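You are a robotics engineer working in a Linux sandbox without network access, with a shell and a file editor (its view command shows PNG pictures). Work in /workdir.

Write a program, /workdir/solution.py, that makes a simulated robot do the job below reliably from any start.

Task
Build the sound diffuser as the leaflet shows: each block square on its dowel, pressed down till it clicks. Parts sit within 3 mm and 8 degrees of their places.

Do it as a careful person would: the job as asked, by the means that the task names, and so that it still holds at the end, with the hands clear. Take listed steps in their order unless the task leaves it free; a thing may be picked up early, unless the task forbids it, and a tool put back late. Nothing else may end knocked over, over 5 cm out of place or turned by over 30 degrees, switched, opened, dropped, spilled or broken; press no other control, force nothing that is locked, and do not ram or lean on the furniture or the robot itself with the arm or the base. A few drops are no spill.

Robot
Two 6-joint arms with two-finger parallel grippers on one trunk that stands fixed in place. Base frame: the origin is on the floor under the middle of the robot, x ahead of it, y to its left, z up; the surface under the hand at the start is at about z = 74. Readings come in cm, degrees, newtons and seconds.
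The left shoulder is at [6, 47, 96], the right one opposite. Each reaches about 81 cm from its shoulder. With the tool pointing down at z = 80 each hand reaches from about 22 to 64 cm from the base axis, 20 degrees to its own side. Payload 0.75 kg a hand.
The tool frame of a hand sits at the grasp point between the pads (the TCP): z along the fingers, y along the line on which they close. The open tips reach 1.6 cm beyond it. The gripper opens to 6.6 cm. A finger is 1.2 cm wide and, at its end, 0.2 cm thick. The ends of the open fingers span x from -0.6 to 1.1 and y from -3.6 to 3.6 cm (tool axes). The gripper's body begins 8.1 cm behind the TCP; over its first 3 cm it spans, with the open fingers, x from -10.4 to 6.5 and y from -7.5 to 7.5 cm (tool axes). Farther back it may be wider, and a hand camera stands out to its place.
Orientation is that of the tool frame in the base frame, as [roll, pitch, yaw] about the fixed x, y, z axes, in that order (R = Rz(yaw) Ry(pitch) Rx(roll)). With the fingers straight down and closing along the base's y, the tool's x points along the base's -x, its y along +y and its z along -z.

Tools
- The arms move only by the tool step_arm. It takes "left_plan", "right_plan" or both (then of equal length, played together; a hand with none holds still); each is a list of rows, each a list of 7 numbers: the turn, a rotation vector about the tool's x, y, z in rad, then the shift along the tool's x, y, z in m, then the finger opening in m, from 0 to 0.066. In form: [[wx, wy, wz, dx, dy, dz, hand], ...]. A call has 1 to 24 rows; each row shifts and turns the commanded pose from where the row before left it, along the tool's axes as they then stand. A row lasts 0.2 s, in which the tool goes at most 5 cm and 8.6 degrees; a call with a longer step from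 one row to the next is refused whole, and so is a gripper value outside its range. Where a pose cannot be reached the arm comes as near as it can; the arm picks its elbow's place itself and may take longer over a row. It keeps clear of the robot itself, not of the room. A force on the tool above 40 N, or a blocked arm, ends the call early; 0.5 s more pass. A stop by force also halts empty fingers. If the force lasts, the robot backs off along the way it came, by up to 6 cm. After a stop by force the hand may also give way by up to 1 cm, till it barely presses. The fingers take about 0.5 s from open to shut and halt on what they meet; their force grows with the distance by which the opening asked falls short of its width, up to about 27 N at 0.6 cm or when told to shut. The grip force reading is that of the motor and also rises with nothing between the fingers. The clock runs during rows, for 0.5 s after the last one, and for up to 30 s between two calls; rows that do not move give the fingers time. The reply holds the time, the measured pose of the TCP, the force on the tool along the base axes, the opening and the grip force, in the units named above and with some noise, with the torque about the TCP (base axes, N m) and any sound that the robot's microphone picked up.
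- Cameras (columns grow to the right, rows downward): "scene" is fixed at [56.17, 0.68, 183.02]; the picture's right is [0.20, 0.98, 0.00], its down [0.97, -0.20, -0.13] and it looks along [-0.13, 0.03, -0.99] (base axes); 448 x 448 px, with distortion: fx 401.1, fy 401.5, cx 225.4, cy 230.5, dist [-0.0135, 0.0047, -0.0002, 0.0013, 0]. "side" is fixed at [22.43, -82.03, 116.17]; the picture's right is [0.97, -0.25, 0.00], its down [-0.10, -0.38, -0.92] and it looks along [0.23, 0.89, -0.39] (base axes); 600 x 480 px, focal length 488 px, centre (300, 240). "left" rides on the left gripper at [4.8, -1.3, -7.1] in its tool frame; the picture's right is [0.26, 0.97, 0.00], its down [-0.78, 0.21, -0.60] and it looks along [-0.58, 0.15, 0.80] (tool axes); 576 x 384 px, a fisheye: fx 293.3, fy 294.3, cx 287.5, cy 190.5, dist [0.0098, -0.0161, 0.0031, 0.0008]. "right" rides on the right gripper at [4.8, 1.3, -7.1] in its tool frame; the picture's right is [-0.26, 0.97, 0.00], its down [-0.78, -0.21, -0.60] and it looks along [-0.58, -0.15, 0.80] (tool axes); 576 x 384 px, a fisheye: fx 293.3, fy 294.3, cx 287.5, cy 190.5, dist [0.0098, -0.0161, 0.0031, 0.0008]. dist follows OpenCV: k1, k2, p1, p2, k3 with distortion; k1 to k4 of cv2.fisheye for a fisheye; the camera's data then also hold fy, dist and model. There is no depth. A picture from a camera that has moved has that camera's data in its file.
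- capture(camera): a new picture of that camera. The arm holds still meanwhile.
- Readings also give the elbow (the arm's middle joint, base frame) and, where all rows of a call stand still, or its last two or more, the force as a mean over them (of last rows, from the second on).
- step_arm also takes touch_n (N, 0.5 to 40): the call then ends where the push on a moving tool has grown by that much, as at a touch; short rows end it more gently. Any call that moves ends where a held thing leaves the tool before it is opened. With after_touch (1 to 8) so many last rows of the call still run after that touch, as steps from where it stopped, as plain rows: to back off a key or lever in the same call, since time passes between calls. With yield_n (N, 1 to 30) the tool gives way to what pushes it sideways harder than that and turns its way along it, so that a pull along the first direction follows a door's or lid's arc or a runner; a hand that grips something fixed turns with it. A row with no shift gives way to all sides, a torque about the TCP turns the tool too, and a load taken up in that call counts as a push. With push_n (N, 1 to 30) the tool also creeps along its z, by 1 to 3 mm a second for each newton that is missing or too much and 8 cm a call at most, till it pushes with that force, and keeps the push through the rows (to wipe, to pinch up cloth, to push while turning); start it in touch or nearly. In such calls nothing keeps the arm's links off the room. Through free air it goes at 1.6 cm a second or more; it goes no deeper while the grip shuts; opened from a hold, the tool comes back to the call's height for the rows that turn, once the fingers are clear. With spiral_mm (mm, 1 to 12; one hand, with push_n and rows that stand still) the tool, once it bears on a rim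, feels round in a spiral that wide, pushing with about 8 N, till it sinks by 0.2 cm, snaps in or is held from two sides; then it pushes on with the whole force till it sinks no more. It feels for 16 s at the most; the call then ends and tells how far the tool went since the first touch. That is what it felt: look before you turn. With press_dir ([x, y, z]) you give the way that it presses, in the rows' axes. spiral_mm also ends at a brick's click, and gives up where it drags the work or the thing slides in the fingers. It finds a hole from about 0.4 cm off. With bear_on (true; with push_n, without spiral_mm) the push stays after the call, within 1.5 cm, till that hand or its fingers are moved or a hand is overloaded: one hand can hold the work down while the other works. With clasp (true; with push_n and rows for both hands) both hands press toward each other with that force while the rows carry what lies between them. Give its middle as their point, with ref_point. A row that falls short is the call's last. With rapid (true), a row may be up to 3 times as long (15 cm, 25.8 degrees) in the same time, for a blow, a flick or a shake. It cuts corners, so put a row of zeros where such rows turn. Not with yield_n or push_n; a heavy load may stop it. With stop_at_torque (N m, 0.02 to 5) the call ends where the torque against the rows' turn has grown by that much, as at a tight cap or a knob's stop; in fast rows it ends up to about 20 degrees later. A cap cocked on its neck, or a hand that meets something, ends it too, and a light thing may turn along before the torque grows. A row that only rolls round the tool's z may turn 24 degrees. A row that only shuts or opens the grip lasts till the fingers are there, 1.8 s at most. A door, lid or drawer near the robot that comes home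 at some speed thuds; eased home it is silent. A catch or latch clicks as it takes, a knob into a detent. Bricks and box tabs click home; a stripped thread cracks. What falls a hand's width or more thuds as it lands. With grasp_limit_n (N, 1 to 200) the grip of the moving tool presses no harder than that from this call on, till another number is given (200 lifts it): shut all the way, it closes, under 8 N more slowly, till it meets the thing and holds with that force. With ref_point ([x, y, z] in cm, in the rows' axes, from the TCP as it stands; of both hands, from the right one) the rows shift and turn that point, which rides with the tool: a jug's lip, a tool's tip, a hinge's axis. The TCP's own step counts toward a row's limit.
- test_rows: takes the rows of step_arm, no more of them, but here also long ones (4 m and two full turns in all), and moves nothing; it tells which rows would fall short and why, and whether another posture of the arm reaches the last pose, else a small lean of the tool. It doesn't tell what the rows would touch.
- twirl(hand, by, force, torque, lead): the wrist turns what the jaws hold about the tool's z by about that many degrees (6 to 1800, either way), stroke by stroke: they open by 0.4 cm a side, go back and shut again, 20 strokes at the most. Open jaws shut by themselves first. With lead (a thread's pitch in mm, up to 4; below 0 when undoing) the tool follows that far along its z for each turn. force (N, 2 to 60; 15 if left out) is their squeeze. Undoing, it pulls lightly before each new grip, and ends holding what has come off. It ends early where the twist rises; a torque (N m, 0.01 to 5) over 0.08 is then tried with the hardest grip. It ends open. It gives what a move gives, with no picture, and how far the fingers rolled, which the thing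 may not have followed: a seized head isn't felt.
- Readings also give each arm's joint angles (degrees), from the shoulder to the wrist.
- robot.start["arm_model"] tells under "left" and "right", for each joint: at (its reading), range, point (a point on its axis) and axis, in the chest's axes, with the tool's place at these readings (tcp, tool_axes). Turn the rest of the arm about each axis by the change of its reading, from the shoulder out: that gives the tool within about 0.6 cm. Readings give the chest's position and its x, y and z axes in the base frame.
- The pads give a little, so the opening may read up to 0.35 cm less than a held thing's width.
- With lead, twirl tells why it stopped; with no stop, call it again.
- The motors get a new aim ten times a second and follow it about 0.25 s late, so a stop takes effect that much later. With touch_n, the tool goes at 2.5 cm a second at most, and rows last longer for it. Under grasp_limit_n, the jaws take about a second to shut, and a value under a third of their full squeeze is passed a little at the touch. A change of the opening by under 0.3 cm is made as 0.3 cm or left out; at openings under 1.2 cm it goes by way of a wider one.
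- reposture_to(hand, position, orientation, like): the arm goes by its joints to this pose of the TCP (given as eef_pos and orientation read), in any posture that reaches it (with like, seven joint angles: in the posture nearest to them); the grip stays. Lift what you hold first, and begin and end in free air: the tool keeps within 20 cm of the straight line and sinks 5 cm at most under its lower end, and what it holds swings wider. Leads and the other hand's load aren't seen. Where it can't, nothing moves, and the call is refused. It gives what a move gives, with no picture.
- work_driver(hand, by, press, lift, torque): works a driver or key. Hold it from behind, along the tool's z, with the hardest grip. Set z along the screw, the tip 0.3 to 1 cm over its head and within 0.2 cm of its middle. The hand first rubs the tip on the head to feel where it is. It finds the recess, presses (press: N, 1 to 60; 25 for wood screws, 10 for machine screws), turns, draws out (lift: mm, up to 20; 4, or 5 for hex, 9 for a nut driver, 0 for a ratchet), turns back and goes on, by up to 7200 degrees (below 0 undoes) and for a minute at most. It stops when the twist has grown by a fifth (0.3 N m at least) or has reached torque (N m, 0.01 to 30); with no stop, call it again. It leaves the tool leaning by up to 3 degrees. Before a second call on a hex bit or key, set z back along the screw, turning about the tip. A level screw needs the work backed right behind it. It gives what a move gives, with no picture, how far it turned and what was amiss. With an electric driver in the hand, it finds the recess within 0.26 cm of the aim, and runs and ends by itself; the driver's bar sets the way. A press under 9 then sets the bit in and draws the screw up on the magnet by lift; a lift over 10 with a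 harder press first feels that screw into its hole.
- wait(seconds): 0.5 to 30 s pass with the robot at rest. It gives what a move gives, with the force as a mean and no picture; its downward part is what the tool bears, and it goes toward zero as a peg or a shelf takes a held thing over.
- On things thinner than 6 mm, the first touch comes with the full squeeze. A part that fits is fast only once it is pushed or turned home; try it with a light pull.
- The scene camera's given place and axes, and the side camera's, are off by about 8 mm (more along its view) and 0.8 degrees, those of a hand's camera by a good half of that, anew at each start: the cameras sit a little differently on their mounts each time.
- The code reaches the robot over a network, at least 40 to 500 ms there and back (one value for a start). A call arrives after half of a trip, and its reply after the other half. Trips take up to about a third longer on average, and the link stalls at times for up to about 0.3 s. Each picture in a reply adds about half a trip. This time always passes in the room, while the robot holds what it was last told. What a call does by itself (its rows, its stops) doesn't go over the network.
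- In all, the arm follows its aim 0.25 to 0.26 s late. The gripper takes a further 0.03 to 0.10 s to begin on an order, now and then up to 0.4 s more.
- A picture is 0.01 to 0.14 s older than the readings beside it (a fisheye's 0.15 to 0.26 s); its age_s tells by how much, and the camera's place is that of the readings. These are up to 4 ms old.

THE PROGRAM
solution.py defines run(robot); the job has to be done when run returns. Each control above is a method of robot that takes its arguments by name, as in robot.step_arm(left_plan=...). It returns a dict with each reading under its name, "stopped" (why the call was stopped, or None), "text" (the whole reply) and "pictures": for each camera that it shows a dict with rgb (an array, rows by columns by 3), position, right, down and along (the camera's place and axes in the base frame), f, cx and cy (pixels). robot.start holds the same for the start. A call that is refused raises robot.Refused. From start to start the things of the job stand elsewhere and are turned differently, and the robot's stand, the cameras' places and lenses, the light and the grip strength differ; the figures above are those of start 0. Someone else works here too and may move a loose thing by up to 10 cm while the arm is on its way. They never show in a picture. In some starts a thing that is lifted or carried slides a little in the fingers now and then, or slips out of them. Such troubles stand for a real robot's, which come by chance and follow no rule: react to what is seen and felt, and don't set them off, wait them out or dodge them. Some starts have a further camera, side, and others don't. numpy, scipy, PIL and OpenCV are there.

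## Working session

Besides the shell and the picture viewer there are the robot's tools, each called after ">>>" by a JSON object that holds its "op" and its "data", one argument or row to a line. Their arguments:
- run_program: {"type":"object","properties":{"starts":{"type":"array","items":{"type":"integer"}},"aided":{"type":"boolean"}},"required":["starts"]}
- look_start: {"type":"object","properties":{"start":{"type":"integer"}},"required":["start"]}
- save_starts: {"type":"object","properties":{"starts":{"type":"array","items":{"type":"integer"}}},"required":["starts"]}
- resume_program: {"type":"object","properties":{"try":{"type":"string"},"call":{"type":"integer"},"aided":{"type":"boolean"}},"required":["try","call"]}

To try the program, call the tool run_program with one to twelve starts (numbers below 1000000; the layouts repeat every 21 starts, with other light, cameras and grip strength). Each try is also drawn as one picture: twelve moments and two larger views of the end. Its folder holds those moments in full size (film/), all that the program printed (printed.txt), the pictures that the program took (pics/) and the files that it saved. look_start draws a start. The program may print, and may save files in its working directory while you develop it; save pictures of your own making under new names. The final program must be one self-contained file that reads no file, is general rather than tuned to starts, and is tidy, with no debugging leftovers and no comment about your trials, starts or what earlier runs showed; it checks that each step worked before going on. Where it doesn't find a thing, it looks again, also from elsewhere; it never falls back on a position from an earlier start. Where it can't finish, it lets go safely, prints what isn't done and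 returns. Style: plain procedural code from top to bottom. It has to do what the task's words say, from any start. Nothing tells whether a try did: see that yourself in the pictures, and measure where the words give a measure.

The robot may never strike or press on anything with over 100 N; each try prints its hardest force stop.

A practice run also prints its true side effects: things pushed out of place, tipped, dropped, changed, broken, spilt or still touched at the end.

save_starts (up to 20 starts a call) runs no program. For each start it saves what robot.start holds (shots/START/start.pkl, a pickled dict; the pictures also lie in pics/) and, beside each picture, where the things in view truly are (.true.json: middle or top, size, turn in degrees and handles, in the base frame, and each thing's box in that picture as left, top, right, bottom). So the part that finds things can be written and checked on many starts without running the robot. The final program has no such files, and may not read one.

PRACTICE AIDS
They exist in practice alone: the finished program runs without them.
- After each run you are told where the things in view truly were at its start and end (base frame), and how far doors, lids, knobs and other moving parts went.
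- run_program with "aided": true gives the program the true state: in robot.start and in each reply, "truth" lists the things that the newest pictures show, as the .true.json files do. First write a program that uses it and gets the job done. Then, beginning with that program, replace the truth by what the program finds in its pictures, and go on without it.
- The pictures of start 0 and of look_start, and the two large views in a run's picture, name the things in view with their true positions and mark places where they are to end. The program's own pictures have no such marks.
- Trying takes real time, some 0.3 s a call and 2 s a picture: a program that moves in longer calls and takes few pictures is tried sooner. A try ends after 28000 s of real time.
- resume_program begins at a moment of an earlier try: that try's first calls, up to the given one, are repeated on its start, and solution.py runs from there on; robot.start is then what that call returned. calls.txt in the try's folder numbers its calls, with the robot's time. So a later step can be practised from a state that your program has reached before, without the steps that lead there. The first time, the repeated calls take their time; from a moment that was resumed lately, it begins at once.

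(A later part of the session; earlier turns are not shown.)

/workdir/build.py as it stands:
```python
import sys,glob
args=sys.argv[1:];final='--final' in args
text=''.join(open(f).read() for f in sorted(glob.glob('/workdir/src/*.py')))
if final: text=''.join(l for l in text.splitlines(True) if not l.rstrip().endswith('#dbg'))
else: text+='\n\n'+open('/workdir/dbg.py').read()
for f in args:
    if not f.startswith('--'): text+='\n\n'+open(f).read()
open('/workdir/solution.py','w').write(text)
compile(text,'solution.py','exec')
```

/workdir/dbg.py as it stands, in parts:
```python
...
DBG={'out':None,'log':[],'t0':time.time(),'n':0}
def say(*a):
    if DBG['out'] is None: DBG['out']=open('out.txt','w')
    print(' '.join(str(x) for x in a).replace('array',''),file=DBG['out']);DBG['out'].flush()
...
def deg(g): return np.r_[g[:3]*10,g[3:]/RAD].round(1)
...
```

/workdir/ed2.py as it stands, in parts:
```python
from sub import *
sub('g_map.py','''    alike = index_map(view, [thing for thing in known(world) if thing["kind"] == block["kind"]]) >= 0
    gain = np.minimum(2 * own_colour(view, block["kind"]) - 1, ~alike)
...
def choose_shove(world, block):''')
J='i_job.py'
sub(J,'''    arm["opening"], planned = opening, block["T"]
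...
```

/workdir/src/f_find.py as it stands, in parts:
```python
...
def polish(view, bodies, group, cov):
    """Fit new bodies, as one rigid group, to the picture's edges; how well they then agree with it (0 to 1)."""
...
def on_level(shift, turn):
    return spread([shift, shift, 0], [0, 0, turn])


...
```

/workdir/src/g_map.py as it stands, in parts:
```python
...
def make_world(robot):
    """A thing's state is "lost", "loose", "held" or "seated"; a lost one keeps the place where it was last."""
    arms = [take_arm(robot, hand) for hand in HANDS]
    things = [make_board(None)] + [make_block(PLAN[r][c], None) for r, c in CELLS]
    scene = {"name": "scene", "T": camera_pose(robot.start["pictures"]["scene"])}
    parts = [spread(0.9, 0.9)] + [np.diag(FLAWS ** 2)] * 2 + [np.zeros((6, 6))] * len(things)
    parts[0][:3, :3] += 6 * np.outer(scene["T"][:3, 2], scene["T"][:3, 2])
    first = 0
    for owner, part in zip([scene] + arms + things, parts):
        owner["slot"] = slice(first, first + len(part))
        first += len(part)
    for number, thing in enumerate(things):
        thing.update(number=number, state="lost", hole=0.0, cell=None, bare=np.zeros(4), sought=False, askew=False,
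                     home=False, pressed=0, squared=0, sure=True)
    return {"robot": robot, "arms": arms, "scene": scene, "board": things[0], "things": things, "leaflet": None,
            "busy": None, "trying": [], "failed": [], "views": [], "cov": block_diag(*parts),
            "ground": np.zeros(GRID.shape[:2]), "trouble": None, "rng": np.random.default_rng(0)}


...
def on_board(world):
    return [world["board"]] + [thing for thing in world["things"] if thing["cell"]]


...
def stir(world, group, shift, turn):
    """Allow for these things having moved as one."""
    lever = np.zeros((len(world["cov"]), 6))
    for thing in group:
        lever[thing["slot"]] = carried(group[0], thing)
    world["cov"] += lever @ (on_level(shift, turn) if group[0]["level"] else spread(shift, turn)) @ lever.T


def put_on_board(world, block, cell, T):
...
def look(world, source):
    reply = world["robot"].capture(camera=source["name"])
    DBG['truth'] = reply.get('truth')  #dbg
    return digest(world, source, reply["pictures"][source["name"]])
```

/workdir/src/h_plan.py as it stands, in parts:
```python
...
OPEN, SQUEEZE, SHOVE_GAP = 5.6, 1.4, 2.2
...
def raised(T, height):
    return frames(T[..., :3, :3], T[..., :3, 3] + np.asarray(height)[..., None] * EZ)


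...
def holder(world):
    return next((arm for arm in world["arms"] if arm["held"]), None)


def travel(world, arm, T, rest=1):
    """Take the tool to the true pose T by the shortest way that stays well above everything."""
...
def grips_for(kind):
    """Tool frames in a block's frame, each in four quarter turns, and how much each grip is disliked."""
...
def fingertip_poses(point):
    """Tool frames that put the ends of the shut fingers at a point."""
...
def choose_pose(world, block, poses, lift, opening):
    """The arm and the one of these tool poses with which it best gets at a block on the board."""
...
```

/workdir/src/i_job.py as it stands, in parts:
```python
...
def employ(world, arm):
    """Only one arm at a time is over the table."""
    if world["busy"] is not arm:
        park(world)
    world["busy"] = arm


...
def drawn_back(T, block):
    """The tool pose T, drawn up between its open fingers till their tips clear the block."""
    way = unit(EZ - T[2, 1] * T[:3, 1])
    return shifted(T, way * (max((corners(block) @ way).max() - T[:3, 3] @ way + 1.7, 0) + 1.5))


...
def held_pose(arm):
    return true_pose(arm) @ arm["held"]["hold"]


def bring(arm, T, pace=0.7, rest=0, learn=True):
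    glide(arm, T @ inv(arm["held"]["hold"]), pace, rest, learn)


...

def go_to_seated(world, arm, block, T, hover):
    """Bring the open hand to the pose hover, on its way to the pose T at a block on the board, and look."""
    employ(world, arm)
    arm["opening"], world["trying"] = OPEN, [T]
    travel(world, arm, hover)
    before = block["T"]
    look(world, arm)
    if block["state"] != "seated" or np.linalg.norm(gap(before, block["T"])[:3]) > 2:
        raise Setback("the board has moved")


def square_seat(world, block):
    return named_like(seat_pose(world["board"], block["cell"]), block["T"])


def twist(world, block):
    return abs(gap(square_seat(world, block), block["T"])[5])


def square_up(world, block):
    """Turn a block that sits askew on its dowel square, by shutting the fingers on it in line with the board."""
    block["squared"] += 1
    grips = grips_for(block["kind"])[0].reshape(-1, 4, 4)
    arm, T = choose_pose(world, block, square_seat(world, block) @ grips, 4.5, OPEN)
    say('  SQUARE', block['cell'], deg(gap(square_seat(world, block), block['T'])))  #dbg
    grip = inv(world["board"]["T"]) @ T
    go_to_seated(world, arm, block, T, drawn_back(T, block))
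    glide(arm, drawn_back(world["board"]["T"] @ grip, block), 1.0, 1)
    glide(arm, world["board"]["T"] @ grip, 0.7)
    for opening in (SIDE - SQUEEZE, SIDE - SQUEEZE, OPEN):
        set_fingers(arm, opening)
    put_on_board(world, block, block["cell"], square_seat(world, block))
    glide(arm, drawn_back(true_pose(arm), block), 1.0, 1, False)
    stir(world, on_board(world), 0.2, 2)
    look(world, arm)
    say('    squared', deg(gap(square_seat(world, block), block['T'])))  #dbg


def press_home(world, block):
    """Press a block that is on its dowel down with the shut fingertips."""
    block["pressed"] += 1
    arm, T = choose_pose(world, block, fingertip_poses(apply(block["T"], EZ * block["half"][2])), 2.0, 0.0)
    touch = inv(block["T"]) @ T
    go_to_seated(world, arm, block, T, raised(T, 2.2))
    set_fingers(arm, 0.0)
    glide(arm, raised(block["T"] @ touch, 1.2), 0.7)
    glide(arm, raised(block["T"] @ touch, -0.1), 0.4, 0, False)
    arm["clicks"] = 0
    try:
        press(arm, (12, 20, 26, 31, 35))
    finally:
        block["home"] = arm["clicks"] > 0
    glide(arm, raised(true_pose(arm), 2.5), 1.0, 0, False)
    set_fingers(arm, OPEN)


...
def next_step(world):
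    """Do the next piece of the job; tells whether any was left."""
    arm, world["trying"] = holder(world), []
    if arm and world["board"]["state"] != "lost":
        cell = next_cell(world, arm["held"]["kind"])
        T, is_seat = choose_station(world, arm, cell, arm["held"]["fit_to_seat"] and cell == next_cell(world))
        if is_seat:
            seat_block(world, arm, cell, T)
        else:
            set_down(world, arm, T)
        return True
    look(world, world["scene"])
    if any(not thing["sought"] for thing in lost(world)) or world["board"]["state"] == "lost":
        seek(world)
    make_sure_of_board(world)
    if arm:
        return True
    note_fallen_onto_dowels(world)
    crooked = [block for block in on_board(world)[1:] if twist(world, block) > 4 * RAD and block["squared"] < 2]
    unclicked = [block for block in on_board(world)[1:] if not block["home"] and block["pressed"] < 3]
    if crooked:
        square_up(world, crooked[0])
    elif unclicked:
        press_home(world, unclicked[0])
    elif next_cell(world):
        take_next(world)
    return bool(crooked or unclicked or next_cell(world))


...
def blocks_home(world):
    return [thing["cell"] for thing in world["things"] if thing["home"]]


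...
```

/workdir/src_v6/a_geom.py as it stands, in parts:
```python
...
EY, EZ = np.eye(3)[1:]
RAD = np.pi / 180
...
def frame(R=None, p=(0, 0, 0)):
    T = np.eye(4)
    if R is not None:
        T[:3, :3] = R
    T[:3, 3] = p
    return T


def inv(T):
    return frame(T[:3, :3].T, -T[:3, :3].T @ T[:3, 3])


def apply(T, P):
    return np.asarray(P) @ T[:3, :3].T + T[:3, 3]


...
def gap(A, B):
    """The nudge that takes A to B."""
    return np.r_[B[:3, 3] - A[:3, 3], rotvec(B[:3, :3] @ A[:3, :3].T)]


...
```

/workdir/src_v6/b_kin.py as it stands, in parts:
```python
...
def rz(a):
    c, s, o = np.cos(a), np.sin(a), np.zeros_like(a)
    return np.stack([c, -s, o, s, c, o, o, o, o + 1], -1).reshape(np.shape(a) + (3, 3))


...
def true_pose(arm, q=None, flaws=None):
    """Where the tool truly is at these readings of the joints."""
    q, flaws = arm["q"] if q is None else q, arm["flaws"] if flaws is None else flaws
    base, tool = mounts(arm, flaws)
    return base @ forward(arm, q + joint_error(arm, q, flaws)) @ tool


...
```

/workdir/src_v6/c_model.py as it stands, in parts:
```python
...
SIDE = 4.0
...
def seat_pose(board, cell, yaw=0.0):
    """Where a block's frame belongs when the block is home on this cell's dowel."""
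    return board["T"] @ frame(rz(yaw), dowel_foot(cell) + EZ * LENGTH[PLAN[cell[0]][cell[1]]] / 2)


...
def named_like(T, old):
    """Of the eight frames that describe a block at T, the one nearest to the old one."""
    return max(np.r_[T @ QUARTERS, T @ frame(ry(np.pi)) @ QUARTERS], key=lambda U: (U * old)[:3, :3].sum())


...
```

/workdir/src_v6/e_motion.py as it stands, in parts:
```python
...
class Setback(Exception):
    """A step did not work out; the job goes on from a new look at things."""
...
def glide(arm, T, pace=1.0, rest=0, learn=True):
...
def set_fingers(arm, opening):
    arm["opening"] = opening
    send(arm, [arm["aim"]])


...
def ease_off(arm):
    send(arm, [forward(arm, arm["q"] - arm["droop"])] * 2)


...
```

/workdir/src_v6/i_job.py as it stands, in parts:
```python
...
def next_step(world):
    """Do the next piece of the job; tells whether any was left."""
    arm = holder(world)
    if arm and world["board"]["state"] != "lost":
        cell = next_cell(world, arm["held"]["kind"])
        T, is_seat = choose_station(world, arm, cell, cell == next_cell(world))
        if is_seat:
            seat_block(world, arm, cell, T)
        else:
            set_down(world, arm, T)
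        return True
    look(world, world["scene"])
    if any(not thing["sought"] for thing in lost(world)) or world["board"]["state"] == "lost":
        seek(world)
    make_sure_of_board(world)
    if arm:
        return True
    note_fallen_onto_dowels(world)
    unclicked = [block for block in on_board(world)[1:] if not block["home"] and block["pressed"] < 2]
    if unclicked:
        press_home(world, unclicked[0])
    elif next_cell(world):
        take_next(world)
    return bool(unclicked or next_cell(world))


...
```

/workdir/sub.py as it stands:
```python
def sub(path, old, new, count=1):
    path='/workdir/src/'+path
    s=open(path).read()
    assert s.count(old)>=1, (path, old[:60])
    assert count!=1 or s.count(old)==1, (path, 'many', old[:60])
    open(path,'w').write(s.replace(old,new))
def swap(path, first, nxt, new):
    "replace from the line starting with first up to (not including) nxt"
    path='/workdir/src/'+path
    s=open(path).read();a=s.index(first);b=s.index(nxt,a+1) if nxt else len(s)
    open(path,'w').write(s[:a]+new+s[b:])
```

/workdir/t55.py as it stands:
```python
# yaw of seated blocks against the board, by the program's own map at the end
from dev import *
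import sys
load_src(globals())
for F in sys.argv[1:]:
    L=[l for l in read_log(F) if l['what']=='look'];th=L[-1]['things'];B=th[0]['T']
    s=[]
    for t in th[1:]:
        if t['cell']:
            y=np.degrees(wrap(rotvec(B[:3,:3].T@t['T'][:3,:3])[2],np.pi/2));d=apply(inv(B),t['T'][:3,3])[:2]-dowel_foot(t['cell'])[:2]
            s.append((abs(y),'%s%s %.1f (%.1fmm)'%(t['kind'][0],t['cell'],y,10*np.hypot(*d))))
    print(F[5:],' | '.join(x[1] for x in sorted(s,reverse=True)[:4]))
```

```bash
cd /workdir && python3 build.py && for s in 215 216; do echo == $s; grep "TWIST\|SQUARE\|squared\|SETBACK\|WRONG\|press" runs/023_start$s/out.txt | cut -c1-200; done; python3 t55.py runs/023_*
```

```text
== 215
      WRONG [('brown', None, ([37.21, -8.83, 76.  ]), ([56., 15.]), 299.0, 393.0)]
      WRONG [('brown', None, ([31.93, -1.41, 79.  ]), ([22.,  0.]), 101.0, 54.0)]
TWIST (0, 1) 10.0 False
  SQUARE (0, 1) [ 0.8 -0.4  0.  -0.  -0.   8.7]
    squared [ 0.5  0.3  0.  -0.   0.   0.5]
    press 12 z 79.56 [ 3.5  2.4 12.5] 1
TWIST (3, 0) -12.0 False
      WRONG [('cream', (3, 0), ([42.46,  3.28, 76.45]), ([77., 14.]), 1060.0, 0.0)]
      WRONG [('cream', (3, 0), ([42.44,  3.16, 76.45]), ([73., 16.]), 918.0, 0.0)]
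    press 12 z 79.58 [ 2.5 -2.7 14.5] 0
    press 20 z 79.51 [ 3.2 -3.9 21.1] 1
      WRONG [('brown', None, ([31.46, -8.19, 76.  ]), ([41.,  3.]), 725.0, 4.0), ('brown', None, ([32.13, -1.09, 79.  ]), ([46.,  2.]), 740.0, 459.0), ('cream', (3, 0), ([42.44,  3.14, 76.45]), ([58.,
    press 8 z 77.23 [ 0.9  1.3 11.6] 0
    press 14 z 77.23 [-4.7 -4.6 16. ] 0
    press 20 z 77.13 [-1.3  0.1 20.6] 1
TWIST (3, 2) 10.0 True
      WRONG [('board', None, ([48.8 , -3.11, 74.6 ]), ([85., 13.]), 4538.0, 79.0)]
      WRONG [('board', None, ([48.87, -3.06, 74.6 ]), ([47., 14.]), 942.0, 54.0)]
  SQUARE (3, 2) [ 0.2  0.3 -0.   0.   0.   7.1]
      WRONG [('board', None, ([48.86, -3.04, 74.6 ]), ([82., 11.]), 4909.0, 44.0)]
      WRONG [('board', None, ([48.86, -3.04, 74.6 ]), ([89., 18.]), 4874.0, 11.0)]
    squared [-0.1  0.1  0.   0.  -0.   3.3]
  SQUARE (3, 0) [ 0.6  0.  -0.   0.   0.  -4.1]
      WRONG [('cream', (3, 0), ([41.85,  3.01, 76.45]), ([62., 12.]), 988.0, 0.0)]
      WRONG [('board', None, ([48.77, -2.47, 74.6 ]), ([160.,  22.]), 3700.0, 265.0), ('cream', (3, 2), ([42.79, -5.4 , 76.45]), ([66., 12.]), 620.0, 118.0)]
    squared [-0.  0. -0.  0.  0.  0.]
      WRONG [('cream', (3, 0), ([41.44,  2.63, 76.45]), ([63., 19.]), 772.0, 0.0)]
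    press 8 z 77.02 [ 0.7 -0.3  9.8] 0
    press 14 z 76.90 [ 3.1  0.7 14.2] 0
    press 20 z 76.90 [-2.7 -3.4 22.3] 0
TWIST (2, 3) -10.0 False
  SQUARE (2, 3) [ 0.4 -0.3  0.   0.  -0.  -6.7]
    squared [ 0.5 -0.1  0.   0.  -0.  -1.7]
  SQUARE (3, 0) [-0.5  0.9  0.   0.  -0.  -4.2]
      WRONG [('cream', (3, 0), ([41.39,  2.76, 76.45]), ([62., 16.]), 994.0, 0.0)]
      WRONG [('board', None, ([49.46, -1.17, 74.6 ]), ([80., 15.]), 3382.0, 69.0), ('cream', (2, 3), ([49.65, -7.84, 76.45]), ([31.,  3.]), 390.0, 17.0), ('cream', (3, 2), ([44.23, -5.3 , 76.45]), ([3
    squared [-0.  0.  0.  0.  0.  0.]
    press 12 z 79.26 [-1.9 -2.  14.2] 1
TWIST (0, 3) 6.0 False
  SQUARE (0, 3) [-0.  -0.1  0.  -0.  -0.   4.8]
    squared [ 0.1 -0.1  0.  -0.  -0.   3.5]
    press 12 z 81.61 [ 5.4  4.4 15.6] 1
    press 8 z 78.88 [ 3.  -3.4  9.8] 1
TWIST (2, 1) 0.0 True
== 216
TWIST (0, 1) 10.0 False
  SQUARE (0, 1) [ 1.   0.2  0.  -0.   0.   7.6]
    squared [ 0.2 -0.2 -0.   0.  -0.  -2. ]
    press 12 z 79.37 [ 1.4 -0.8 11.7] 1
TWIST (2, 3) -12.0 False
      WRONG [('cream', (2, 3), ([46.11,  0.94, 76.45]), ([87., 24.]), 1365.0, 7.0)]
  SQUARE (2, 3) [-0.2 -0.8  0.  -0.   0.  -5.5]
      WRONG [('cream', (2, 3), ([46.22,  0.76, 76.45]), ([64., 15.]), 997.0, 0.0)]
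    squared [-0.  -0.2  0.   0.   0.  -0.7]
    press 12 z 79.27 [ 3.  -3.3 13.5] 1
    press 8 z 78.11 [-0.4  0.  13. ] 0
    press 14 z 78.10 [ 0.9  1.6 17.2] 0
    press 20 z 78.01 [ 0.9  3.4 18.8] 1
TWIST (3, 2) 10.0 True
      WRONG [('board', None, ([48.09,  6.87, 74.6 ]), ([137.,  34.]), 3664.0, 54.0), ('cream', (3, 2), ([41.81,  4.69, 76.45]), ([88., 28.]), 1424.0, 0.0), ('cream', (0, 1), ([54.4 ,  9.08, 76.45]), (
    press 8 z 77.35 [ 3.2 -0.1  8.6] 1
TWIST (3, 0) -10.0 True
      WRONG [('board', None, ([47.96,  7.49, 74.6 ]), ([58.,  8.]), 3234.0, 27.0), ('cream', (0, 1), ([53.86, 10.64, 76.45]), ([27.,  4.]), 344.0, 0.0)]
TWIST (0, 3) 6.0 False
    press 12 z 81.74 [-0.3  1.  11. ] 1
    press 8 z 80.36 [-0.7  0.5 12. ] 0
    press 14 z 80.35 [ 0.1  1.8 15.8] 0
    press 20 z 80.34 [ 1.7  3.3 21.4] 0
TWIST (3, 3) 0.0 False
    press 12 z 81.94 [ 1.4  3.1 14.8] 0
    press 20 z 81.84 [-0.1 -0.2 17.4] 1
023_start215 c(3, 0) -5.9 (1.4mm) | o(0, 3) 3.6 (0.8mm) | c(2, 3) -2.5 (0.6mm) | c(0, 1) 0.6 (0.4mm)
023_start216 c(0, 1) -1.7 (0.7mm) | o(0, 3) 1.7 (0.9mm) | c(2, 3) -1.1 (0.2mm) | o(3, 3) 0.2 (0.3mm)
```

```bash
cd /workdir
cat > ed3.py <<'E'
from sub import *
J='i_job.py'
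sub('g_map.py','pressed=0, squared=0,','pressed=0,')
swap(J,'def go_to_seated','    set_fingers(arm, 0.0)','''def go_to_seated(world, arm, block, T, hover):
    """Bring the open hand to the pose hover, on its way to the pose T at a block on the board, and look."""
    employ(world, arm)
    arm["opening"], world["trying"], before = OPEN, [T], block["T"]
    travel(world, arm, hover)
    result = look(world, arm)
    if block["state"] != "seated" or np.linalg.norm(gap(before, block["T"])[:3]) > 2:
        raise Setback("the board has moved")
    return result


def square_seat(world, block):
    return named_like(seat_pose(world["board"], block["cell"]), block["T"])


def measure_twist(world, block, result):
    """How far a block is turned from square on its dowel, by the best of several fits to a view."""
    seat, others = square_seat(world, block), [b for b in result["model"] if b.get("number") != block["number"]]
    rivals = [dict(block, T=seat @ frame(rz(np.array(a * RAD)))) for a in (0, 5, -5, 10, -10, 15, -15, 20, -20)]
    support = [polish(result["view"], others, [rival], on_level(0.1, 4)) for rival in rivals]
    twist = gap(seat, rivals[np.argmax(support)]["T"])[5] * (max(support) > 0.5)
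    say('    twist %.1f' % (twist / RAD), np.array(support))  #dbg
    put_on_board(world, block, block["cell"], seat @ frame(rz(np.array(twist))))
    return twist


def square_up(world, block):
    """Turn a block that sits askew on its dowel square, by shutting the fingers on it in line with the board."""
    grips = grips_for(block["kind"])[0].reshape(-1, 4, 4)
    arm, T = choose_pose(world, block, square_seat(world, block) @ grips, 4.5, OPEN)
    say('  SQUARE', block['cell'], deg(gap(square_seat(world, block), block['T'])))  #dbg
    grip = inv(world["board"]["T"]) @ T
    go_to_seated(world, arm, block, T, drawn_back(T, block))
    glide(arm, drawn_back(world["board"]["T"] @ grip, block), 1.0, 1)
    glide(arm, world["board"]["T"] @ grip, 0.7)
    for opening in (SIDE - SQUEEZE, SIDE - SQUEEZE, OPEN):
        set_fingers(arm, opening)
    put_on_board(world, block, block["cell"], square_seat(world, block))
    glide(arm, drawn_back(true_pose(arm), block), 1.0, 1, False)
    stir(world, on_board(world), 0.2, 2)
    look(world, arm)


def press_home(world, block):
    """Press a block that is on its dowel down with the shut fingertips; one that sits askew is squared instead,
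    for once it has clicked it no longer turns."""
    block["pressed"] += 1
    arm, T = choose_pose(world, block, fingertip_poses(apply(block["T"], EZ * block["half"][2])), 2.0, 0.0)
    touch = inv(world["board"]["T"]) @ T
    twist = measure_twist(world, block, go_to_seated(world, arm, block, T, raised(T, 2.2)))
    if abs(twist) > 3.5 * RAD and block["pressed"] <= 2:
        square_up(world, block)
        return
''')
sub(J,'''    glide(arm, raised(block["T"] @ touch, 1.2), 0.7)
    glide(arm, raised(block["T"] @ touch, -0.1), 0.4, 0, False)
''','''    glide(arm, raised(world["board"]["T"] @ touch, 1.2), 0.7)
    glide(arm, raised(world["board"]["T"] @ touch, -0.1), 0.4, 0, False)
''')
sub(J,'''    crooked = [block for block in on_board(world)[1:] if twist(world, block) > 4 * RAD and block["squared"] < 2]
''','')
sub(J,'''block["pressed"] < 3]
    if crooked:
        square_up(world, crooked[0])
    elif unclicked:
''','''block["pressed"] < 5]
    if unclicked:
''')
sub(J,'bool(crooked or unclicked','bool(unclicked')
E
python3 ed3.py && cat > twist.py <<'E'
# practice only: leave blocks twisted on their dowels to exercise square_up
_let_go,_press,_next=let_go,press,next_step
def n_on(): return len(on_board(DBG['world']))-1
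def press(arm,forces):
    if forces[0]==8: return ease_off(arm)
    _press(arm,forces)
def let_go(arm):
    b=arm['held']
    if b['cell'] and not b['home']:
        a=[0,10,-14,0,-7,6,0,-5,4,0,0,0,0,0,0,0][n_on()]*RAD;T=held_pose(arm)
        say('TWIST',b['cell'],a/RAD,b['home'])
        bring(arm,T@frame(rz(np.array(a))),0.4,1,False)
    _let_go(arm)
def next_step(world):
    if len(blocks_home(world))>=9 and not holder(world): return False
    return _next(world)
E
python3 build.py twist.py; cat src/a_geom.py | sed -n 1,99p
```

```text
"""Builds the sound diffuser: each block goes onto its dowel, the lowest first, and is pressed till it clicks.

Every picture is matched with a model of the board and the blocks, which also tells how far the arms' readings are
off. A block that cannot be seated straight from where it lies is set down in between and gripped anew.
"""
from itertools import product

import numpy as np
import cv2
from scipy.linalg import block_diag
from scipy.spatial.transform import Rotation

# ---------------------------------------------------------------- geometry (cm, radians)

EY, EZ = np.eye(3)[1:]
RAD = np.pi / 180


def rot(w):
    return cv2.Rodrigues(np.asarray(w, float))[0]


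def rotvec(R):
    return Rotation.from_matrix(R).as_rotvec()


def frame(R=None, p=(0, 0, 0)):
    T = np.eye(4)
    if R is not None:
        T[:3, :3] = R
    T[:3, 3] = p
    return T


def inv(T):
    return frame(T[:3, :3].T, -T[:3, :3].T @ T[:3, 3])


def apply(T, P):
    return np.asarray(P) @ T[:3, :3].T + T[:3, 3]


def shifted(T, d):
    return frame(T[:3, :3], T[:3, 3] + d)


def nudged(T, d):
    """T shifted by d[:3] and turned by d[3:] about its own origin, both along the outer axes."""
    return frame(rot(d[3:]) @ T[:3, :3], T[:3, 3] + d[:3])


def gap(A, B):
    """The nudge that takes A to B."""
    return np.r_[B[:3, 3] - A[:3, 3], rotvec(B[:3, :3] @ A[:3, :3].T)]


def unit(v):
    return v / (np.linalg.norm(v, axis=-1, keepdims=True) + 1e-12)


def camera_pose(pic):
    R = np.array([pic["right"], pic["down"], pic["along"]], float).T
    u, _, v = np.linalg.svd(R)
    return frame(u @ v, pic["position"])


def project(pic, P):
    """Pixels of points that are given in the camera's frame."""
    x, y, z = P[..., 0], P[..., 1], P[..., 2]
    k = pic.get("dist", np.zeros(5))
    if pic.get("model") == "fisheye":
        r = np.hypot(x, y) + 1e-12
        t = np.arctan2(r, z)
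        t2 = np.minimum(t * t, 2.5)
        s = t * (1 + t2 * (k[0] + t2 * (k[1] + t2 * (k[2] + t2 * k[3])))) / r
        u, v = x * s, y * s
    else:
        z = np.maximum(z, 1e-3)
        x, y = x / z, y / z
        r2 = np.minimum(x * x + y * y, 2.0)
        s = 1 + r2 * (k[0] + r2 * (k[1] + r2 * k[4]))
        u = x * s + 2 * k[2] * x * y + k[3] * (r2 + 2 * x * x)
        v = y * s + 2 * k[3] * x * y + k[2] * (r2 + 2 * y * y)
    return np.stack([pic["f"] * u + pic["cx"], pic.get("fy", pic["f"]) * v + pic["cy"]], -1)


def rays(pic, uv):
    """Unit rays in the camera's frame through these pixels."""
    c = np.array([pic["cx"], pic["cy"]])
    f = np.array([pic["f"], pic.get("fy", pic["f"])])
    m = (uv - c) / f
    for _ in range(5):
        if pic.get("model") == "fisheye":
            t = np.linalg.norm(m, axis=-1, keepdims=True) + 1e-12
            d = np.concatenate([m / t * np.sin(t), np.cos(t)], -1)
        else:
            d = unit(np.concatenate([m, np.ones_like(m[..., :1])], -1))
        m = m + (uv - project(pic, d)) / f
    return d
```

>>> {"op": "run_program", "data": {
  "starts": [215,216,212]
}}

```text
start 215: the program ran to its end; ended at 1054 s after 692 calls; force stops 0; side effects: none; picture: runs/024_start215/film.png
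truly, at the start (base frame, cm): diffuser board middle [49.5, -3.0, 74.6], turned -90.0 degrees; cream diffuser block middle [58.7, 11.6, 75.2], turned -49.0 degrees; cream diffuser block middle [35.9, -20.5, 75.2], turned 179.0 degrees; cream diffuser block middle [30.4, -29.9, 75.2], turned 104.0 degrees; cream diffuser block middle [51.7, 10.8, 75.2], turned -88.0 degrees; orange diffuser block middle [34.3, 12.8, 76.0], turned 141.0 degrees; orange diffuser block middle [42.9, 12.0, 76.0], turned 21.0 degrees; orange diffuser block middle [45.5, 32.5, 76.0], turned 170.0 degrees; orange diffuser block middle [42.6, -28.7, 76.0], turned -64.0 degrees; teal diffuser block middle [56.3, 24.1, 76.0], turned -93.0 degrees; teal diffuser block middle [55.6, -23.5, 76.0], turned 179.0 degrees; teal diffuser block middle [66.1, 30.2, 76.0], turned 70.0 degrees; teal diffuser block middle [57.4, -17.2, 76.0], turned -8.0 degrees; brown diffuser block middle [32.0, -3.7, 76.0], turned 92.0 degrees; brown diffuser block middle [46.7, 23.1, 76.0], turned 35.0 degrees; brown diffuser block middle [33.3, -11.5, 76.0], turned 173.0 degrees
truly, at the end (base frame, cm): diffuser board middle [49.0, -3.0, 74.6], turned -89.0 degrees; cream diffuser block middle [45.7, -9.3, 76.5], turned -87.0 degrees; cream diffuser block middle [41.5, -5.2, 76.5], turned -89.0 degrees; cream diffuser block middle [54.0, -0.9, 76.5], turned -2.0 degrees; cream diffuser block middle [41.4, 3.2, 76.5], turned -177.0 degrees; orange diffuser block middle [49.8, 3.3, 77.7], turned 91.0 degrees; orange diffuser block middle [41.5, -9.4, 77.7], turned 94.0 degrees; orange diffuser block middle [45.6, -0.9, 77.7], turned 179.0 degrees; orange diffuser block middle [54.1, -9.3, 77.7], turned -2.0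 degrees; teal diffuser block middle [54.0, 3.3, 79.0], turned -180.0 degrees; teal diffuser block middle [55.6, -23.5, 76.0], turned 179.0 degrees; teal diffuser block middle [66.1, 30.2, 76.0], turned 70.0 degrees; teal diffuser block middle [57.4, -17.2, 76.0], turned -8.0 degrees; brown diffuser block middle [32.0, -3.7, 76.0], turned 92.0 degrees; brown diffuser block middle [46.6, 23.2, 76.0], turned 36.0 degrees; brown diffuser block middle [33.1, -11.5, 76.0], turned 173.0 degrees
not done: the brown block in row 1, column 3
not done: the brown block in row 2, column 2
not done: the teal block in row 2, column 4
not done: the brown block in row 3, column 1
not done: the teal block in row 3, column 3
not done: the teal block in row 4, column 2
last setback: the fingers met something
setbacks 2 clock 1054.0 looks 171 home 9

start 216: the program ran to its end; ended at 870 s after 631 calls; force stops 0; side effects: none; picture: runs/024_start216/film.png
truly, at the start (base frame, cm): diffuser board middle [49.5, 7.0, 74.6], turned -90.0 degrees; cream diffuser block middle [34.1, 30.8, 75.2], turned -153.0 degrees; cream diffuser block middle [59.5, -10.1, 75.2], turned 47.0 degrees; cream diffuser block middle [31.4, -17.5, 75.2], turned -58.0 degrees; cream diffuser block middle [32.1, 11.9, 75.2], turned 1.0 degrees; orange diffuser block middle [59.4, 31.3, 76.0], turned -95.0 degrees; orange diffuser block middle [62.2, 40.9, 76.0], turned 80.0 degrees; orange diffuser block middle [37.3, 23.1, 76.0], turned -179.0 degrees; orange diffuser block middle [29.2, -2.1, 76.0], turned 165.0 degrees; teal diffuser block middle [50.3, 42.5, 76.0], turned 163.0 degrees; teal diffuser block middle [45.3, -10.3, 76.0], turned 108.0 degrees; teal diffuser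 block middle [69.0, 32.9, 76.0], turned -176.0 degrees; teal diffuser block middle [38.5, -14.4, 76.0], turned 88.0 degrees; brown diffuser block middle [38.9, 42.2, 76.0], turned 71.0 degrees; brown diffuser block middle [50.1, 28.0, 76.0], turned 53.0 degrees; brown diffuser block middle [54.7, -24.1, 76.0], turned 45.0 degrees
truly, at the end (base frame, cm): diffuser board middle [49.2, 6.6, 74.6], turned -91.0 degrees; cream diffuser block middle [54.3, 8.6, 76.5], turned 2.0 degrees; cream diffuser block middle [41.8, 12.9, 76.5], turned 92.0 degrees; cream diffuser block middle [41.7, 4.5, 76.5], turned 89.0 degrees; cream diffuser block middle [45.8, 0.3, 76.5], turned -180.0 degrees; orange diffuser block middle [45.9, 8.7, 77.7], turned -178.0 degrees; orange diffuser block middle [50.2, 12.9, 77.7], turned 179.0 degrees; orange diffuser block middle [54.2, 0.2, 77.7], turned -177.0 degrees; orange diffuser block middle [41.6, 0.3, 77.7], turned -90.0 degrees; teal diffuser block middle [50.3, 42.5, 76.0], turned 163.0 degrees; teal diffuser block middle [45.3, -10.3, 76.0], turned 108.0 degrees; teal diffuser block middle [50.0, 0.3, 79.0], turned 180.0 degrees; teal diffuser block middle [38.5, -14.4, 76.0], turned 88.0 degrees; brown diffuser block middle [38.9, 42.2, 76.0], turned 71.0 degrees; brown diffuser block middle [50.1, 28.0, 76.0], turned 53.0 degrees; brown diffuser block middle [54.7, -24.1, 76.0], turned 45.0 degrees
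not done: the teal block in row 1, column 1
not done: the brown block in row 1, column 3
not done: the brown block in row 2, column 2
not done: the brown block in row 3, column 1
not done: the teal block in row 3, column 3
not done: the teal block in row 4, column 2
last setback: the left arm was stopped
setbacks 2 clock 869.4 looks 163 home 9

start 212: the program ran to its end; ended at 981 s after 599 calls; force stops 0; side effects: none; picture: runs/024_start212/film.png
truly, at the start (base frame, cm): diffuser board middle [49.5, 7.0, 74.6], turned -90.0 degrees; cream diffuser block middle [31.3, 5.2, 75.2], turned -10.0 degrees; cream diffuser block middle [30.7, -14.0, 75.2], turned 176.0 degrees; cream diffuser block middle [50.6, -7.4, 75.2], turned 155.0 degrees; cream diffuser block middle [33.7, -2.5, 75.2], turned -3.0 degrees; orange diffuser block middle [37.1, 35.8, 76.0], turned 161.0 degrees; orange diffuser block middle [33.5, 17.8, 76.0], turned 105.0 degrees; orange diffuser block middle [56.0, 41.8, 76.0], turned -21.0 degrees; orange diffuser block middle [58.7, -13.8, 76.0], turned -21.0 degrees; teal diffuser block middle [59.9, 22.7, 76.0], turned 73.0 degrees; teal diffuser block middle [39.4, -19.6, 76.0], turned 18.0 degrees; teal diffuser block middle [44.7, 41.4, 76.0], turned 83.0 degrees; teal diffuser block middle [40.1, -11.3, 76.0], turned -155.0 degrees; brown diffuser block middle [48.1, 25.0, 76.0], turned -39.0 degrees; brown diffuser block middle [62.8, 34.4, 76.0], turned 172.0 degrees; brown diffuser block middle [59.2, -25.7, 76.0], turned 106.0 degrees
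truly, at the end (base frame, cm): diffuser board middle [49.6, 7.4, 74.6], turned -88.0 degrees; cream diffuser block middle [54.6, 9.7, 76.5], turned -89.0 degrees; cream diffuser block middle [41.9, 13.4, 76.5], turned 95.0 degrees; cream diffuser block middle [42.2, 5.0, 76.5], turned -177.0 degrees; cream diffuser block middle [46.6, 1.0, 76.5], turned 5.0 degrees; orange diffuser block middle [50.3, 13.7, 77.7], turned 89.0 degrees; orange diffuser block middle [55.0, 1.3, 77.7], turned -175.0 degrees; orange diffuser block middle [42.4, 0.8, 77.7], turned -88.0 degrees; orange diffuser block middle [46.2, 9.4, 77.7], turned -177.0 degrees; teal diffuser block middle [59.9, 22.7, 76.0], turned 73.0 degrees; teal diffuser block middle [39.4, -19.6, 76.0], turned 18.0 degrees; teal diffuser block middle [50.8, 1.1, 79.0], turned -178.0 degrees; teal diffuser block middle [40.1, -11.3, 76.0], turned -155.0 degrees; brown diffuser block middle [48.1, 25.0, 76.0], turned -39.0 degrees; brown diffuser block middle [62.8, 34.4, 76.0], turned 172.0 degrees; brown diffuser block middle [59.2, -25.7, 76.0], turned 106.0 degrees
not done: the teal block in row 1, column 1
not done: the brown block in row 1, column 3
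not done: the brown block in row 2, column 2
not done: the brown block in row 3, column 1
not done: the teal block in row 3, column 3
not done: the teal block in row 4, column 2
last setback: None
setbacks None clock 980.5 looks 152 home 9
```

```bash
cd /workdir && python3 build.py && for s in 215 216 212; do echo == $s; grep "TWIST\|SQUARE\|twist\|SETBACK" runs/024_start$s/out.txt | cut -c1-130; done; python3 t55.py runs/024_*
```

```text
== 215
TWIST (0, 1) 10.0 False
    twist 9.2 [1.   0.98 0.35 0.98 0.11 0.98 0.17 0.97 0.11]
  SQUARE (0, 1) [ 0.   0.   0.  -0.   0.   9.2]
    twist -4.5 [0.91 0.84 0.91 0.34 0.91 0.21 0.9  0.13 0.23]
  SQUARE (0, 1) [ 0.   0.   0.   0.  -0.  -4.5]
    twist -2.3 [0.93 0.93 0.92 0.38 0.92 0.26 0.46 0.12 0.21]
TWIST (3, 0) -14.0 False
    twist -13.5 [0.62 0.16 0.85 0.19 0.86 0.13 0.88 0.14 0.85]
  SQUARE (3, 0) [  0.    0.    0.    0.   -0.  -13.5]
    twist 2.8 [0.96 0.96 0.97 0.97 0.84 0.96 0.12 0.17 0.16]
TWIST (3, 2) 0.0 False
    twist 0.4 [0.91 0.91 0.9  0.93 0.93 0.17 0.23 0.12 0.16]
TWIST (2, 3) -7.0 False
    twist -7.1 [0.99 0.47 0.96 0.22 0.97 0.16 0.96 0.11 0.89]
  SQUARE (2, 3) [ 0.   0.   0.   0.   0.  -7.1]
    twist 1.8 [0.99 0.98 0.98 0.94 0.84 0.37 0.17 0.16 0.15]
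SETBACK the fingers met something 550.0
TWIST (0, 3) 6.0 False
    twist 5.9 [0.98 0.95 0.92 0.94 0.44 0.94 0.13 0.89 0.06]
  SQUARE (0, 3) [ 0.   0.   0.  -0.   0.   5.9]
    twist -2.0 [0.84 0.84 0.84 0.98 0.86 0.16 0.86 0.1  0.14]
SETBACK the fingers met something 685.4
TWIST (1, 0) 0.0 False
    twist 1.0 [0.76 0.76 0.76 0.8  0.78 0.63 0.57 0.2  0.08]
TWIST (2, 1) -5.0 False
    twist -6.6 [0.91 0.89 0.96 0.21 1.   0.12 0.98 0.07 0.86]
  SQUARE (2, 1) [ 0.   0.   0.   0.  -0.  -6.6]
    twist -1.3 [0.93 0.91 0.95 0.84 0.95 0.29 0.77 0.09 0.11]
TWIST (3, 3) 4.0 False
    twist 3.3 [0.95 0.96 0.89 0.93 0.82 0.9  0.14 0.28 0.12]
TWIST (0, 0) 0.0 False
    twist 0.2 [1.   1.   1.   1.   1.   1.   1.   0.12 0.14]
== 216
TWIST (0, 1) 10.0 False
    twist 10.1 [1.   1.   0.2  1.   0.15 1.   0.07 1.   0.1 ]
  SQUARE (0, 1) [ 0.   0.   0.  -0.   0.  10.1]
    twist 2.9 [1.   1.   1.   1.   1.   1.   0.13 0.13 0.18]
SETBACK the block has slid in the fingers 147.9
SETBACK the left arm was stopped 153.2
TWIST (2, 3) -14.0 False
    twist -13.8 [0.33 0.19 0.92 0.13 0.91 0.12 0.93 0.12 0.96]
  SQUARE (2, 3) [  0.    0.    0.    0.   -0.  -13.8]
    twist 1.4 [0.94 0.95 0.95 0.92 0.94 0.35 0.19 0.14 0.08]
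TWIST (3, 2) 0.0 False
    twist -0.1 [1.   1.   1.   1.   1.   0.2  0.2  0.15 0.16]
TWIST (3, 0) -7.0 False
    twist -5.7 [0.84 0.78 0.82 0.1  0.82 0.16 0.78 0.16 0.12]
  SQUARE (3, 0) [ 0.   0.   0.  -0.  -0.  -5.7]
    twist 2.3 [0.99 0.97 0.99 0.96 0.23 0.25 0.18 0.12 0.12]
TWIST (0, 3) 6.0 False
    twist 5.4 [1.   1.   1.   1.   1.   1.   0.08 1.   0.08]
  SQUARE (0, 3) [0.  0.  0.  0.  0.  5.4]
    twist 3.7 [1.   1.   1.   1.   1.   1.   0.12 0.25 0.06]
  SQUARE (0, 3) [ 0.   0.   0.  -0.   0.   3.7]
    twist 2.8 [1.   1.   1.   1.   1.   1.   0.17 0.15 0.07]
TWIST (3, 3) 0.0 False
    twist 0.4 [0.97 1.   0.97 0.48 0.86 0.35 0.24 0.09 0.13]
TWIST (1, 0) -5.0 False
    twist -4.6 [0.97 0.97 0.99 0.97 0.99 0.1  0.99 0.12 0.81]
  SQUARE (1, 0) [ 0.   0.   0.   0.  -0.  -4.6]
    twist 0.1 [1.   1.   1.   1.   1.   1.   0.72 0.16 0.13]
TWIST (2, 1) 4.0 False
    twist 2.8 [0.95 0.99 0.93 0.99 0.89 0.96 0.23 0.23 0.09]
TWIST (1, 3) 0.0 False
    twist -0.3 [1.   1.   1.   1.   1.   0.88 0.98 0.1  0.08]
== 212
TWIST (0, 1) 10.0 False
    twist 8.7 [0.86 0.87 0.51 0.87 0.1  0.88 0.09 0.86 0.08]
  SQUARE (0, 1) [0.  0.  0.  0.  0.  8.7]
    twist -2.2 [1.   1.   0.99 0.99 0.99 0.09 0.99 0.06 0.1 ]
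TWIST (2, 3) -14.0 False
    twist -13.9 [0.15 0.09 1.   0.06 1.   0.08 1.   0.09 1.  ]
  SQUARE (2, 3) [  0.    0.    0.    0.    0.  -13.9]
    twist 2.7 [1.   1.   1.   0.98 1.   0.98 0.11 0.08 0.06]
TWIST (3, 2) 0.0 False
    twist 0.5 [1.   1.   1.   1.   1.   0.2  0.2  0.15 0.17]
TWIST (3, 0) -7.0 False
    twist -6.6 [0.87 0.35 0.87 0.17 0.86 0.13 0.86 0.12 0.2 ]
  SQUARE (3, 0) [ 0.   0.   0.   0.   0.  -6.6]
    twist 2.6 [0.92 0.92 0.93 0.92 0.18 0.17 0.12 0.2  0.15]
TWIST (0, 3) 6.0 False
    twist 6.8 [0.94 0.94 0.94 0.92 0.44 0.95 0.09 0.86 0.08]
  SQUARE (0, 3) [ 0.   0.   0.  -0.   0.   6.8]
    twist 2.8 [0.98 1.   0.97 1.   0.97 1.   0.09 0.22 0.11]
TWIST (3, 3) 0.0 False
    twist -0.2 [0.87 0.93 0.82 0.93 0.64 0.11 0.32 0.08 0.09]
TWIST (1, 0) -5.0 False
    twist -5.4 [0.96 0.95 0.98 0.82 0.99 0.13 0.95 0.11 0.23]
  SQUARE (1, 0) [ 0.   0.   0.   0.  -0.  -5.4]
    twist -2.8 [1.   0.98 1.   0.96 1.   0.2  0.98 0.11 0.16]
TWIST (2, 1) 4.0 False
    twist 3.8 [0.99 1.   0.96 1.   0.88 0.96 0.13 0.24 0.17]
  SQUARE (2, 1) [ 0.   0.   0.  -0.  -0.   3.8]
    twist 0.8 [0.98 0.99 0.98 1.   0.98 0.97 0.68 0.16 0.12]
TWIST (1, 3) 0.0 False
    twist -0.2 [1.   1.   1.   1.   1.   0.94 1.   0.09 0.11]
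024_start212 o(1, 0) -2.8 (0.7mm) | o(0, 3) 2.8 (0.4mm) | c(2, 3) 2.6 (0.2mm) | c(3, 0) 2.6 (0.5mm)
024_start215 o(3, 3) 3.1 (0.5mm) | c(3, 0) 2.8 (0.8mm) | o(0, 3) -2.6 (0.8mm) | c(0, 1) -2.6 (0.5mm)
024_start216 o(0, 3) 3.0 (0.6mm) | o(2, 1) 2.8 (0.3mm) | c(0, 1) 2.7 (0.4mm) | c(3, 0) 2.3 (0.6mm)
```

```bash
cd /workdir && cp -r src src_v7; for s in 215 216; do echo == $s; grep -B9 -A6 "SETBACK" runs/024_start$s/out.txt | grep -v "rival\|try " | cut -c1-230; done
```

```text
== 215
  holes [(([45.95, 33.03, 76.  ]), 0.4357743086222075), (([34.76, 13.08, 76.  ]), 0.0)]
      travel right [ 26. -50. 105.] k 2 len 73 risk 0.0 fault 0.00 goal [ -9.43 -28.89 119.53   0.98  93.13  -8.66]
      travel left [27.22 23.26 85.76] k 2 len 50 risk 0.0 fault 0.00 goal [ 62.4    5.46 129.53 -32.16  47.14  98.19]
      [83] left known 16 right 8 vague [0] wrong [] sup 215/238
  FETCH (0, 3) orange [ 43.28 -28.76  76.  ] [ 0.43 -0.9   0.  ] cost 3.3 right grip [-0.32  0.    0.81] [ 0.71  0.   -0.71] [-0.71  0.   -0.71] onward 0.2 clock 538.8
      travel left [ 26.  50. 105.] k 2 len 50 risk 0.0 fault 0.00 goal [ -7.46 -28.62 119.61  -0.75  90.94 -10.06]
      travel right [ 43.63 -29.5   81.2 ] k 2 len 48 risk 3.9 fault 0.00 goal [ 5.38 37.27 97.15 45.71 74.39 45.48]
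      [84] right known 16 right 4 vague [] wrong [] sup 111/114
    hover miss [ 2.5 -1.5  2.2 -0.3 -0.5  0.1] moved [0.6 1.7 0.  0.  0.  0.5]
SETBACK the fingers met something 550.0
      [85] scene known 16 right 14 vague [] wrong [] sup 258/273
  FETCH (0, 3) orange [ 43.34 -28.6   76.  ] [ 0.44 -0.9   0.  ] cost 5.0 right grip [-0.75  0.    0.45] [ 0.57 -0.   -0.82] [ 0.82 -0.    0.57] onward 0.2 clock 552.8
      travel right [ 43.54 -29.01  81.2 ] k 2 len 35 risk 0.3 fault 0.00 goal [   3.34   41.94   94.53   51.9    81.38 -139.37]
      [86] right known 16 right 10 vague [0] wrong [] sup 347/411
    hover miss [ 6.  -2.4  2.  -0.2 -0.2 -1.9] moved [ 2.   0.7 -0.   0.   0.  -1.4]
      [87] right known 16 right 11 vague [0] wrong [] sup 355/416
--
    twist -2.0 [0.84 0.84 0.84 0.98 0.86 0.16 0.86 0.1  0.14]
      ['heard: snap']
    press 12 z 81.80 [ 5.5  3.  12.4] 1
      [104] scene known 16 right 12 vague [12] wrong [] sup 200/218
  FETCH (1, 0) orange [45.94 33.07 76.  ] [-0.98  0.18 -0.  ] cost 1.8 left grip [-0.32  0.    0.81] [ 0.71  0.   -0.71] [-0.71  0.   -0.71] onward 0.3 clock 669.7
      travel right [ 26. -50. 105.] k 2 len 79 risk 0.0 fault 0.00 goal [ -9.73 -28.78 119.47   1.19  93.17  -9.09]
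      travel left [45.14 33.21 81.2 ] k 2 len 74 risk 0.0 fault 0.00 goal [  24.54   19.05  136.56 -154.39   22.33  -16.59]
      [105] left known 16 right 7 vague [] wrong [] sup 294/308
    hover miss [-0.2  4.5  6.9  0.6 -1.2  1.3] moved [-1.  -1.1  0.  -0.   0.   0.6]
SETBACK the fingers met something 685.4
      [106] scene known 16 right 14 vague [12] wrong [] sup 248/270
  FETCH (1, 0) orange [34.75 13.11 76.  ] [-0.78  0.63  0.  ] cost 3.4 left grip [-0.32  0.    1.11] [ 0.71  0.   -0.71] [-0.71  0.   -0.71] onward 0.3 clock 687.8
      travel left [33.89 13.81 81.2 ] k 2 len 27 risk 11.7 fault 0.00 goal [  55.83   20.43  132.63 -146.89   20.94  -22.51]
      [107] left known 16 right 8 vague [] wrong [] sup 388/412
    hover miss [ 2.6  3.5  1.1  0.1 -0.6  0. ] moved [ 0.2 -0.2  0.  -0.  -0.  -0.3]
    grip miss [ 3.1 -1.3  4.2 -0.4 -1.   0.1] [-1.9  2.6  3.1]
== 216
      [25] left known 15 right 3 vague [] wrong [] sup 41/42
    hold change [-1.5  0.4 -1.  -0.1 -0.3  0.1] True ((78.0, 78.0), 1732.0, 1.0) width 3.94
    station 0 [46.14  0.87 76.45] cost 3.2 seat [3.17 3.19  inf  inf]
      travel left [46.12  1.11 81.37] k 2 len 31 risk 0.1 fault 0.00 goal [ 43.37  51.82  58.19  20.93  55.48 -54.69]
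        held 12/78 1256.0 242.0 [-0.4  0.   0.1  0.   0.2  0. ] 0.08
        held 11/77 1225.0 251.0 [-0.8  0.1 -0.6  0.   0.8  0. ] 0.07
        held 79/81 1599.0 5.0 [ 5.1  0.1 13.2  0.1 -1.4 -0.3] 0.89
      [26] left known 15 right 5 vague [] wrong [] sup 199/213
    hold change [ 5.1 -0.1 13.2 -0.  -1.4 -0.3] True ((81.0, 79.0), 1599.0, 5.0) width 3.94
SETBACK the block has slid in the fingers 147.9
    station 0 [46.13  0.87 76.45] cost 0.2 seat [6.14 0.21  inf  inf]
      travel left [45.89  0.85 82.79] k 2 len 22 risk 0.0 fault 0.00 goal [ 54.96  53.4   51.84 -19.8   63.56  63.54]
      STOP ['clock: 153.2', "left joints allow a turn about the tool's z of: [230.0, -110.0]", 'stopped in row 17 (left hand): the held thing left the tool; the commanded pose is now the measured one']
SETBACK the left arm was stopped 153.2
      [27] scene known 15 right 14 vague [] wrong [] sup 190/201
  SEEK ['cream']
      travel left [ 26.  50. 105.] k 2 len 74 risk 0.2 fault 0.00 goal [ -8.11 -29.29 119.77   0.54  90.28  -6.08]
```

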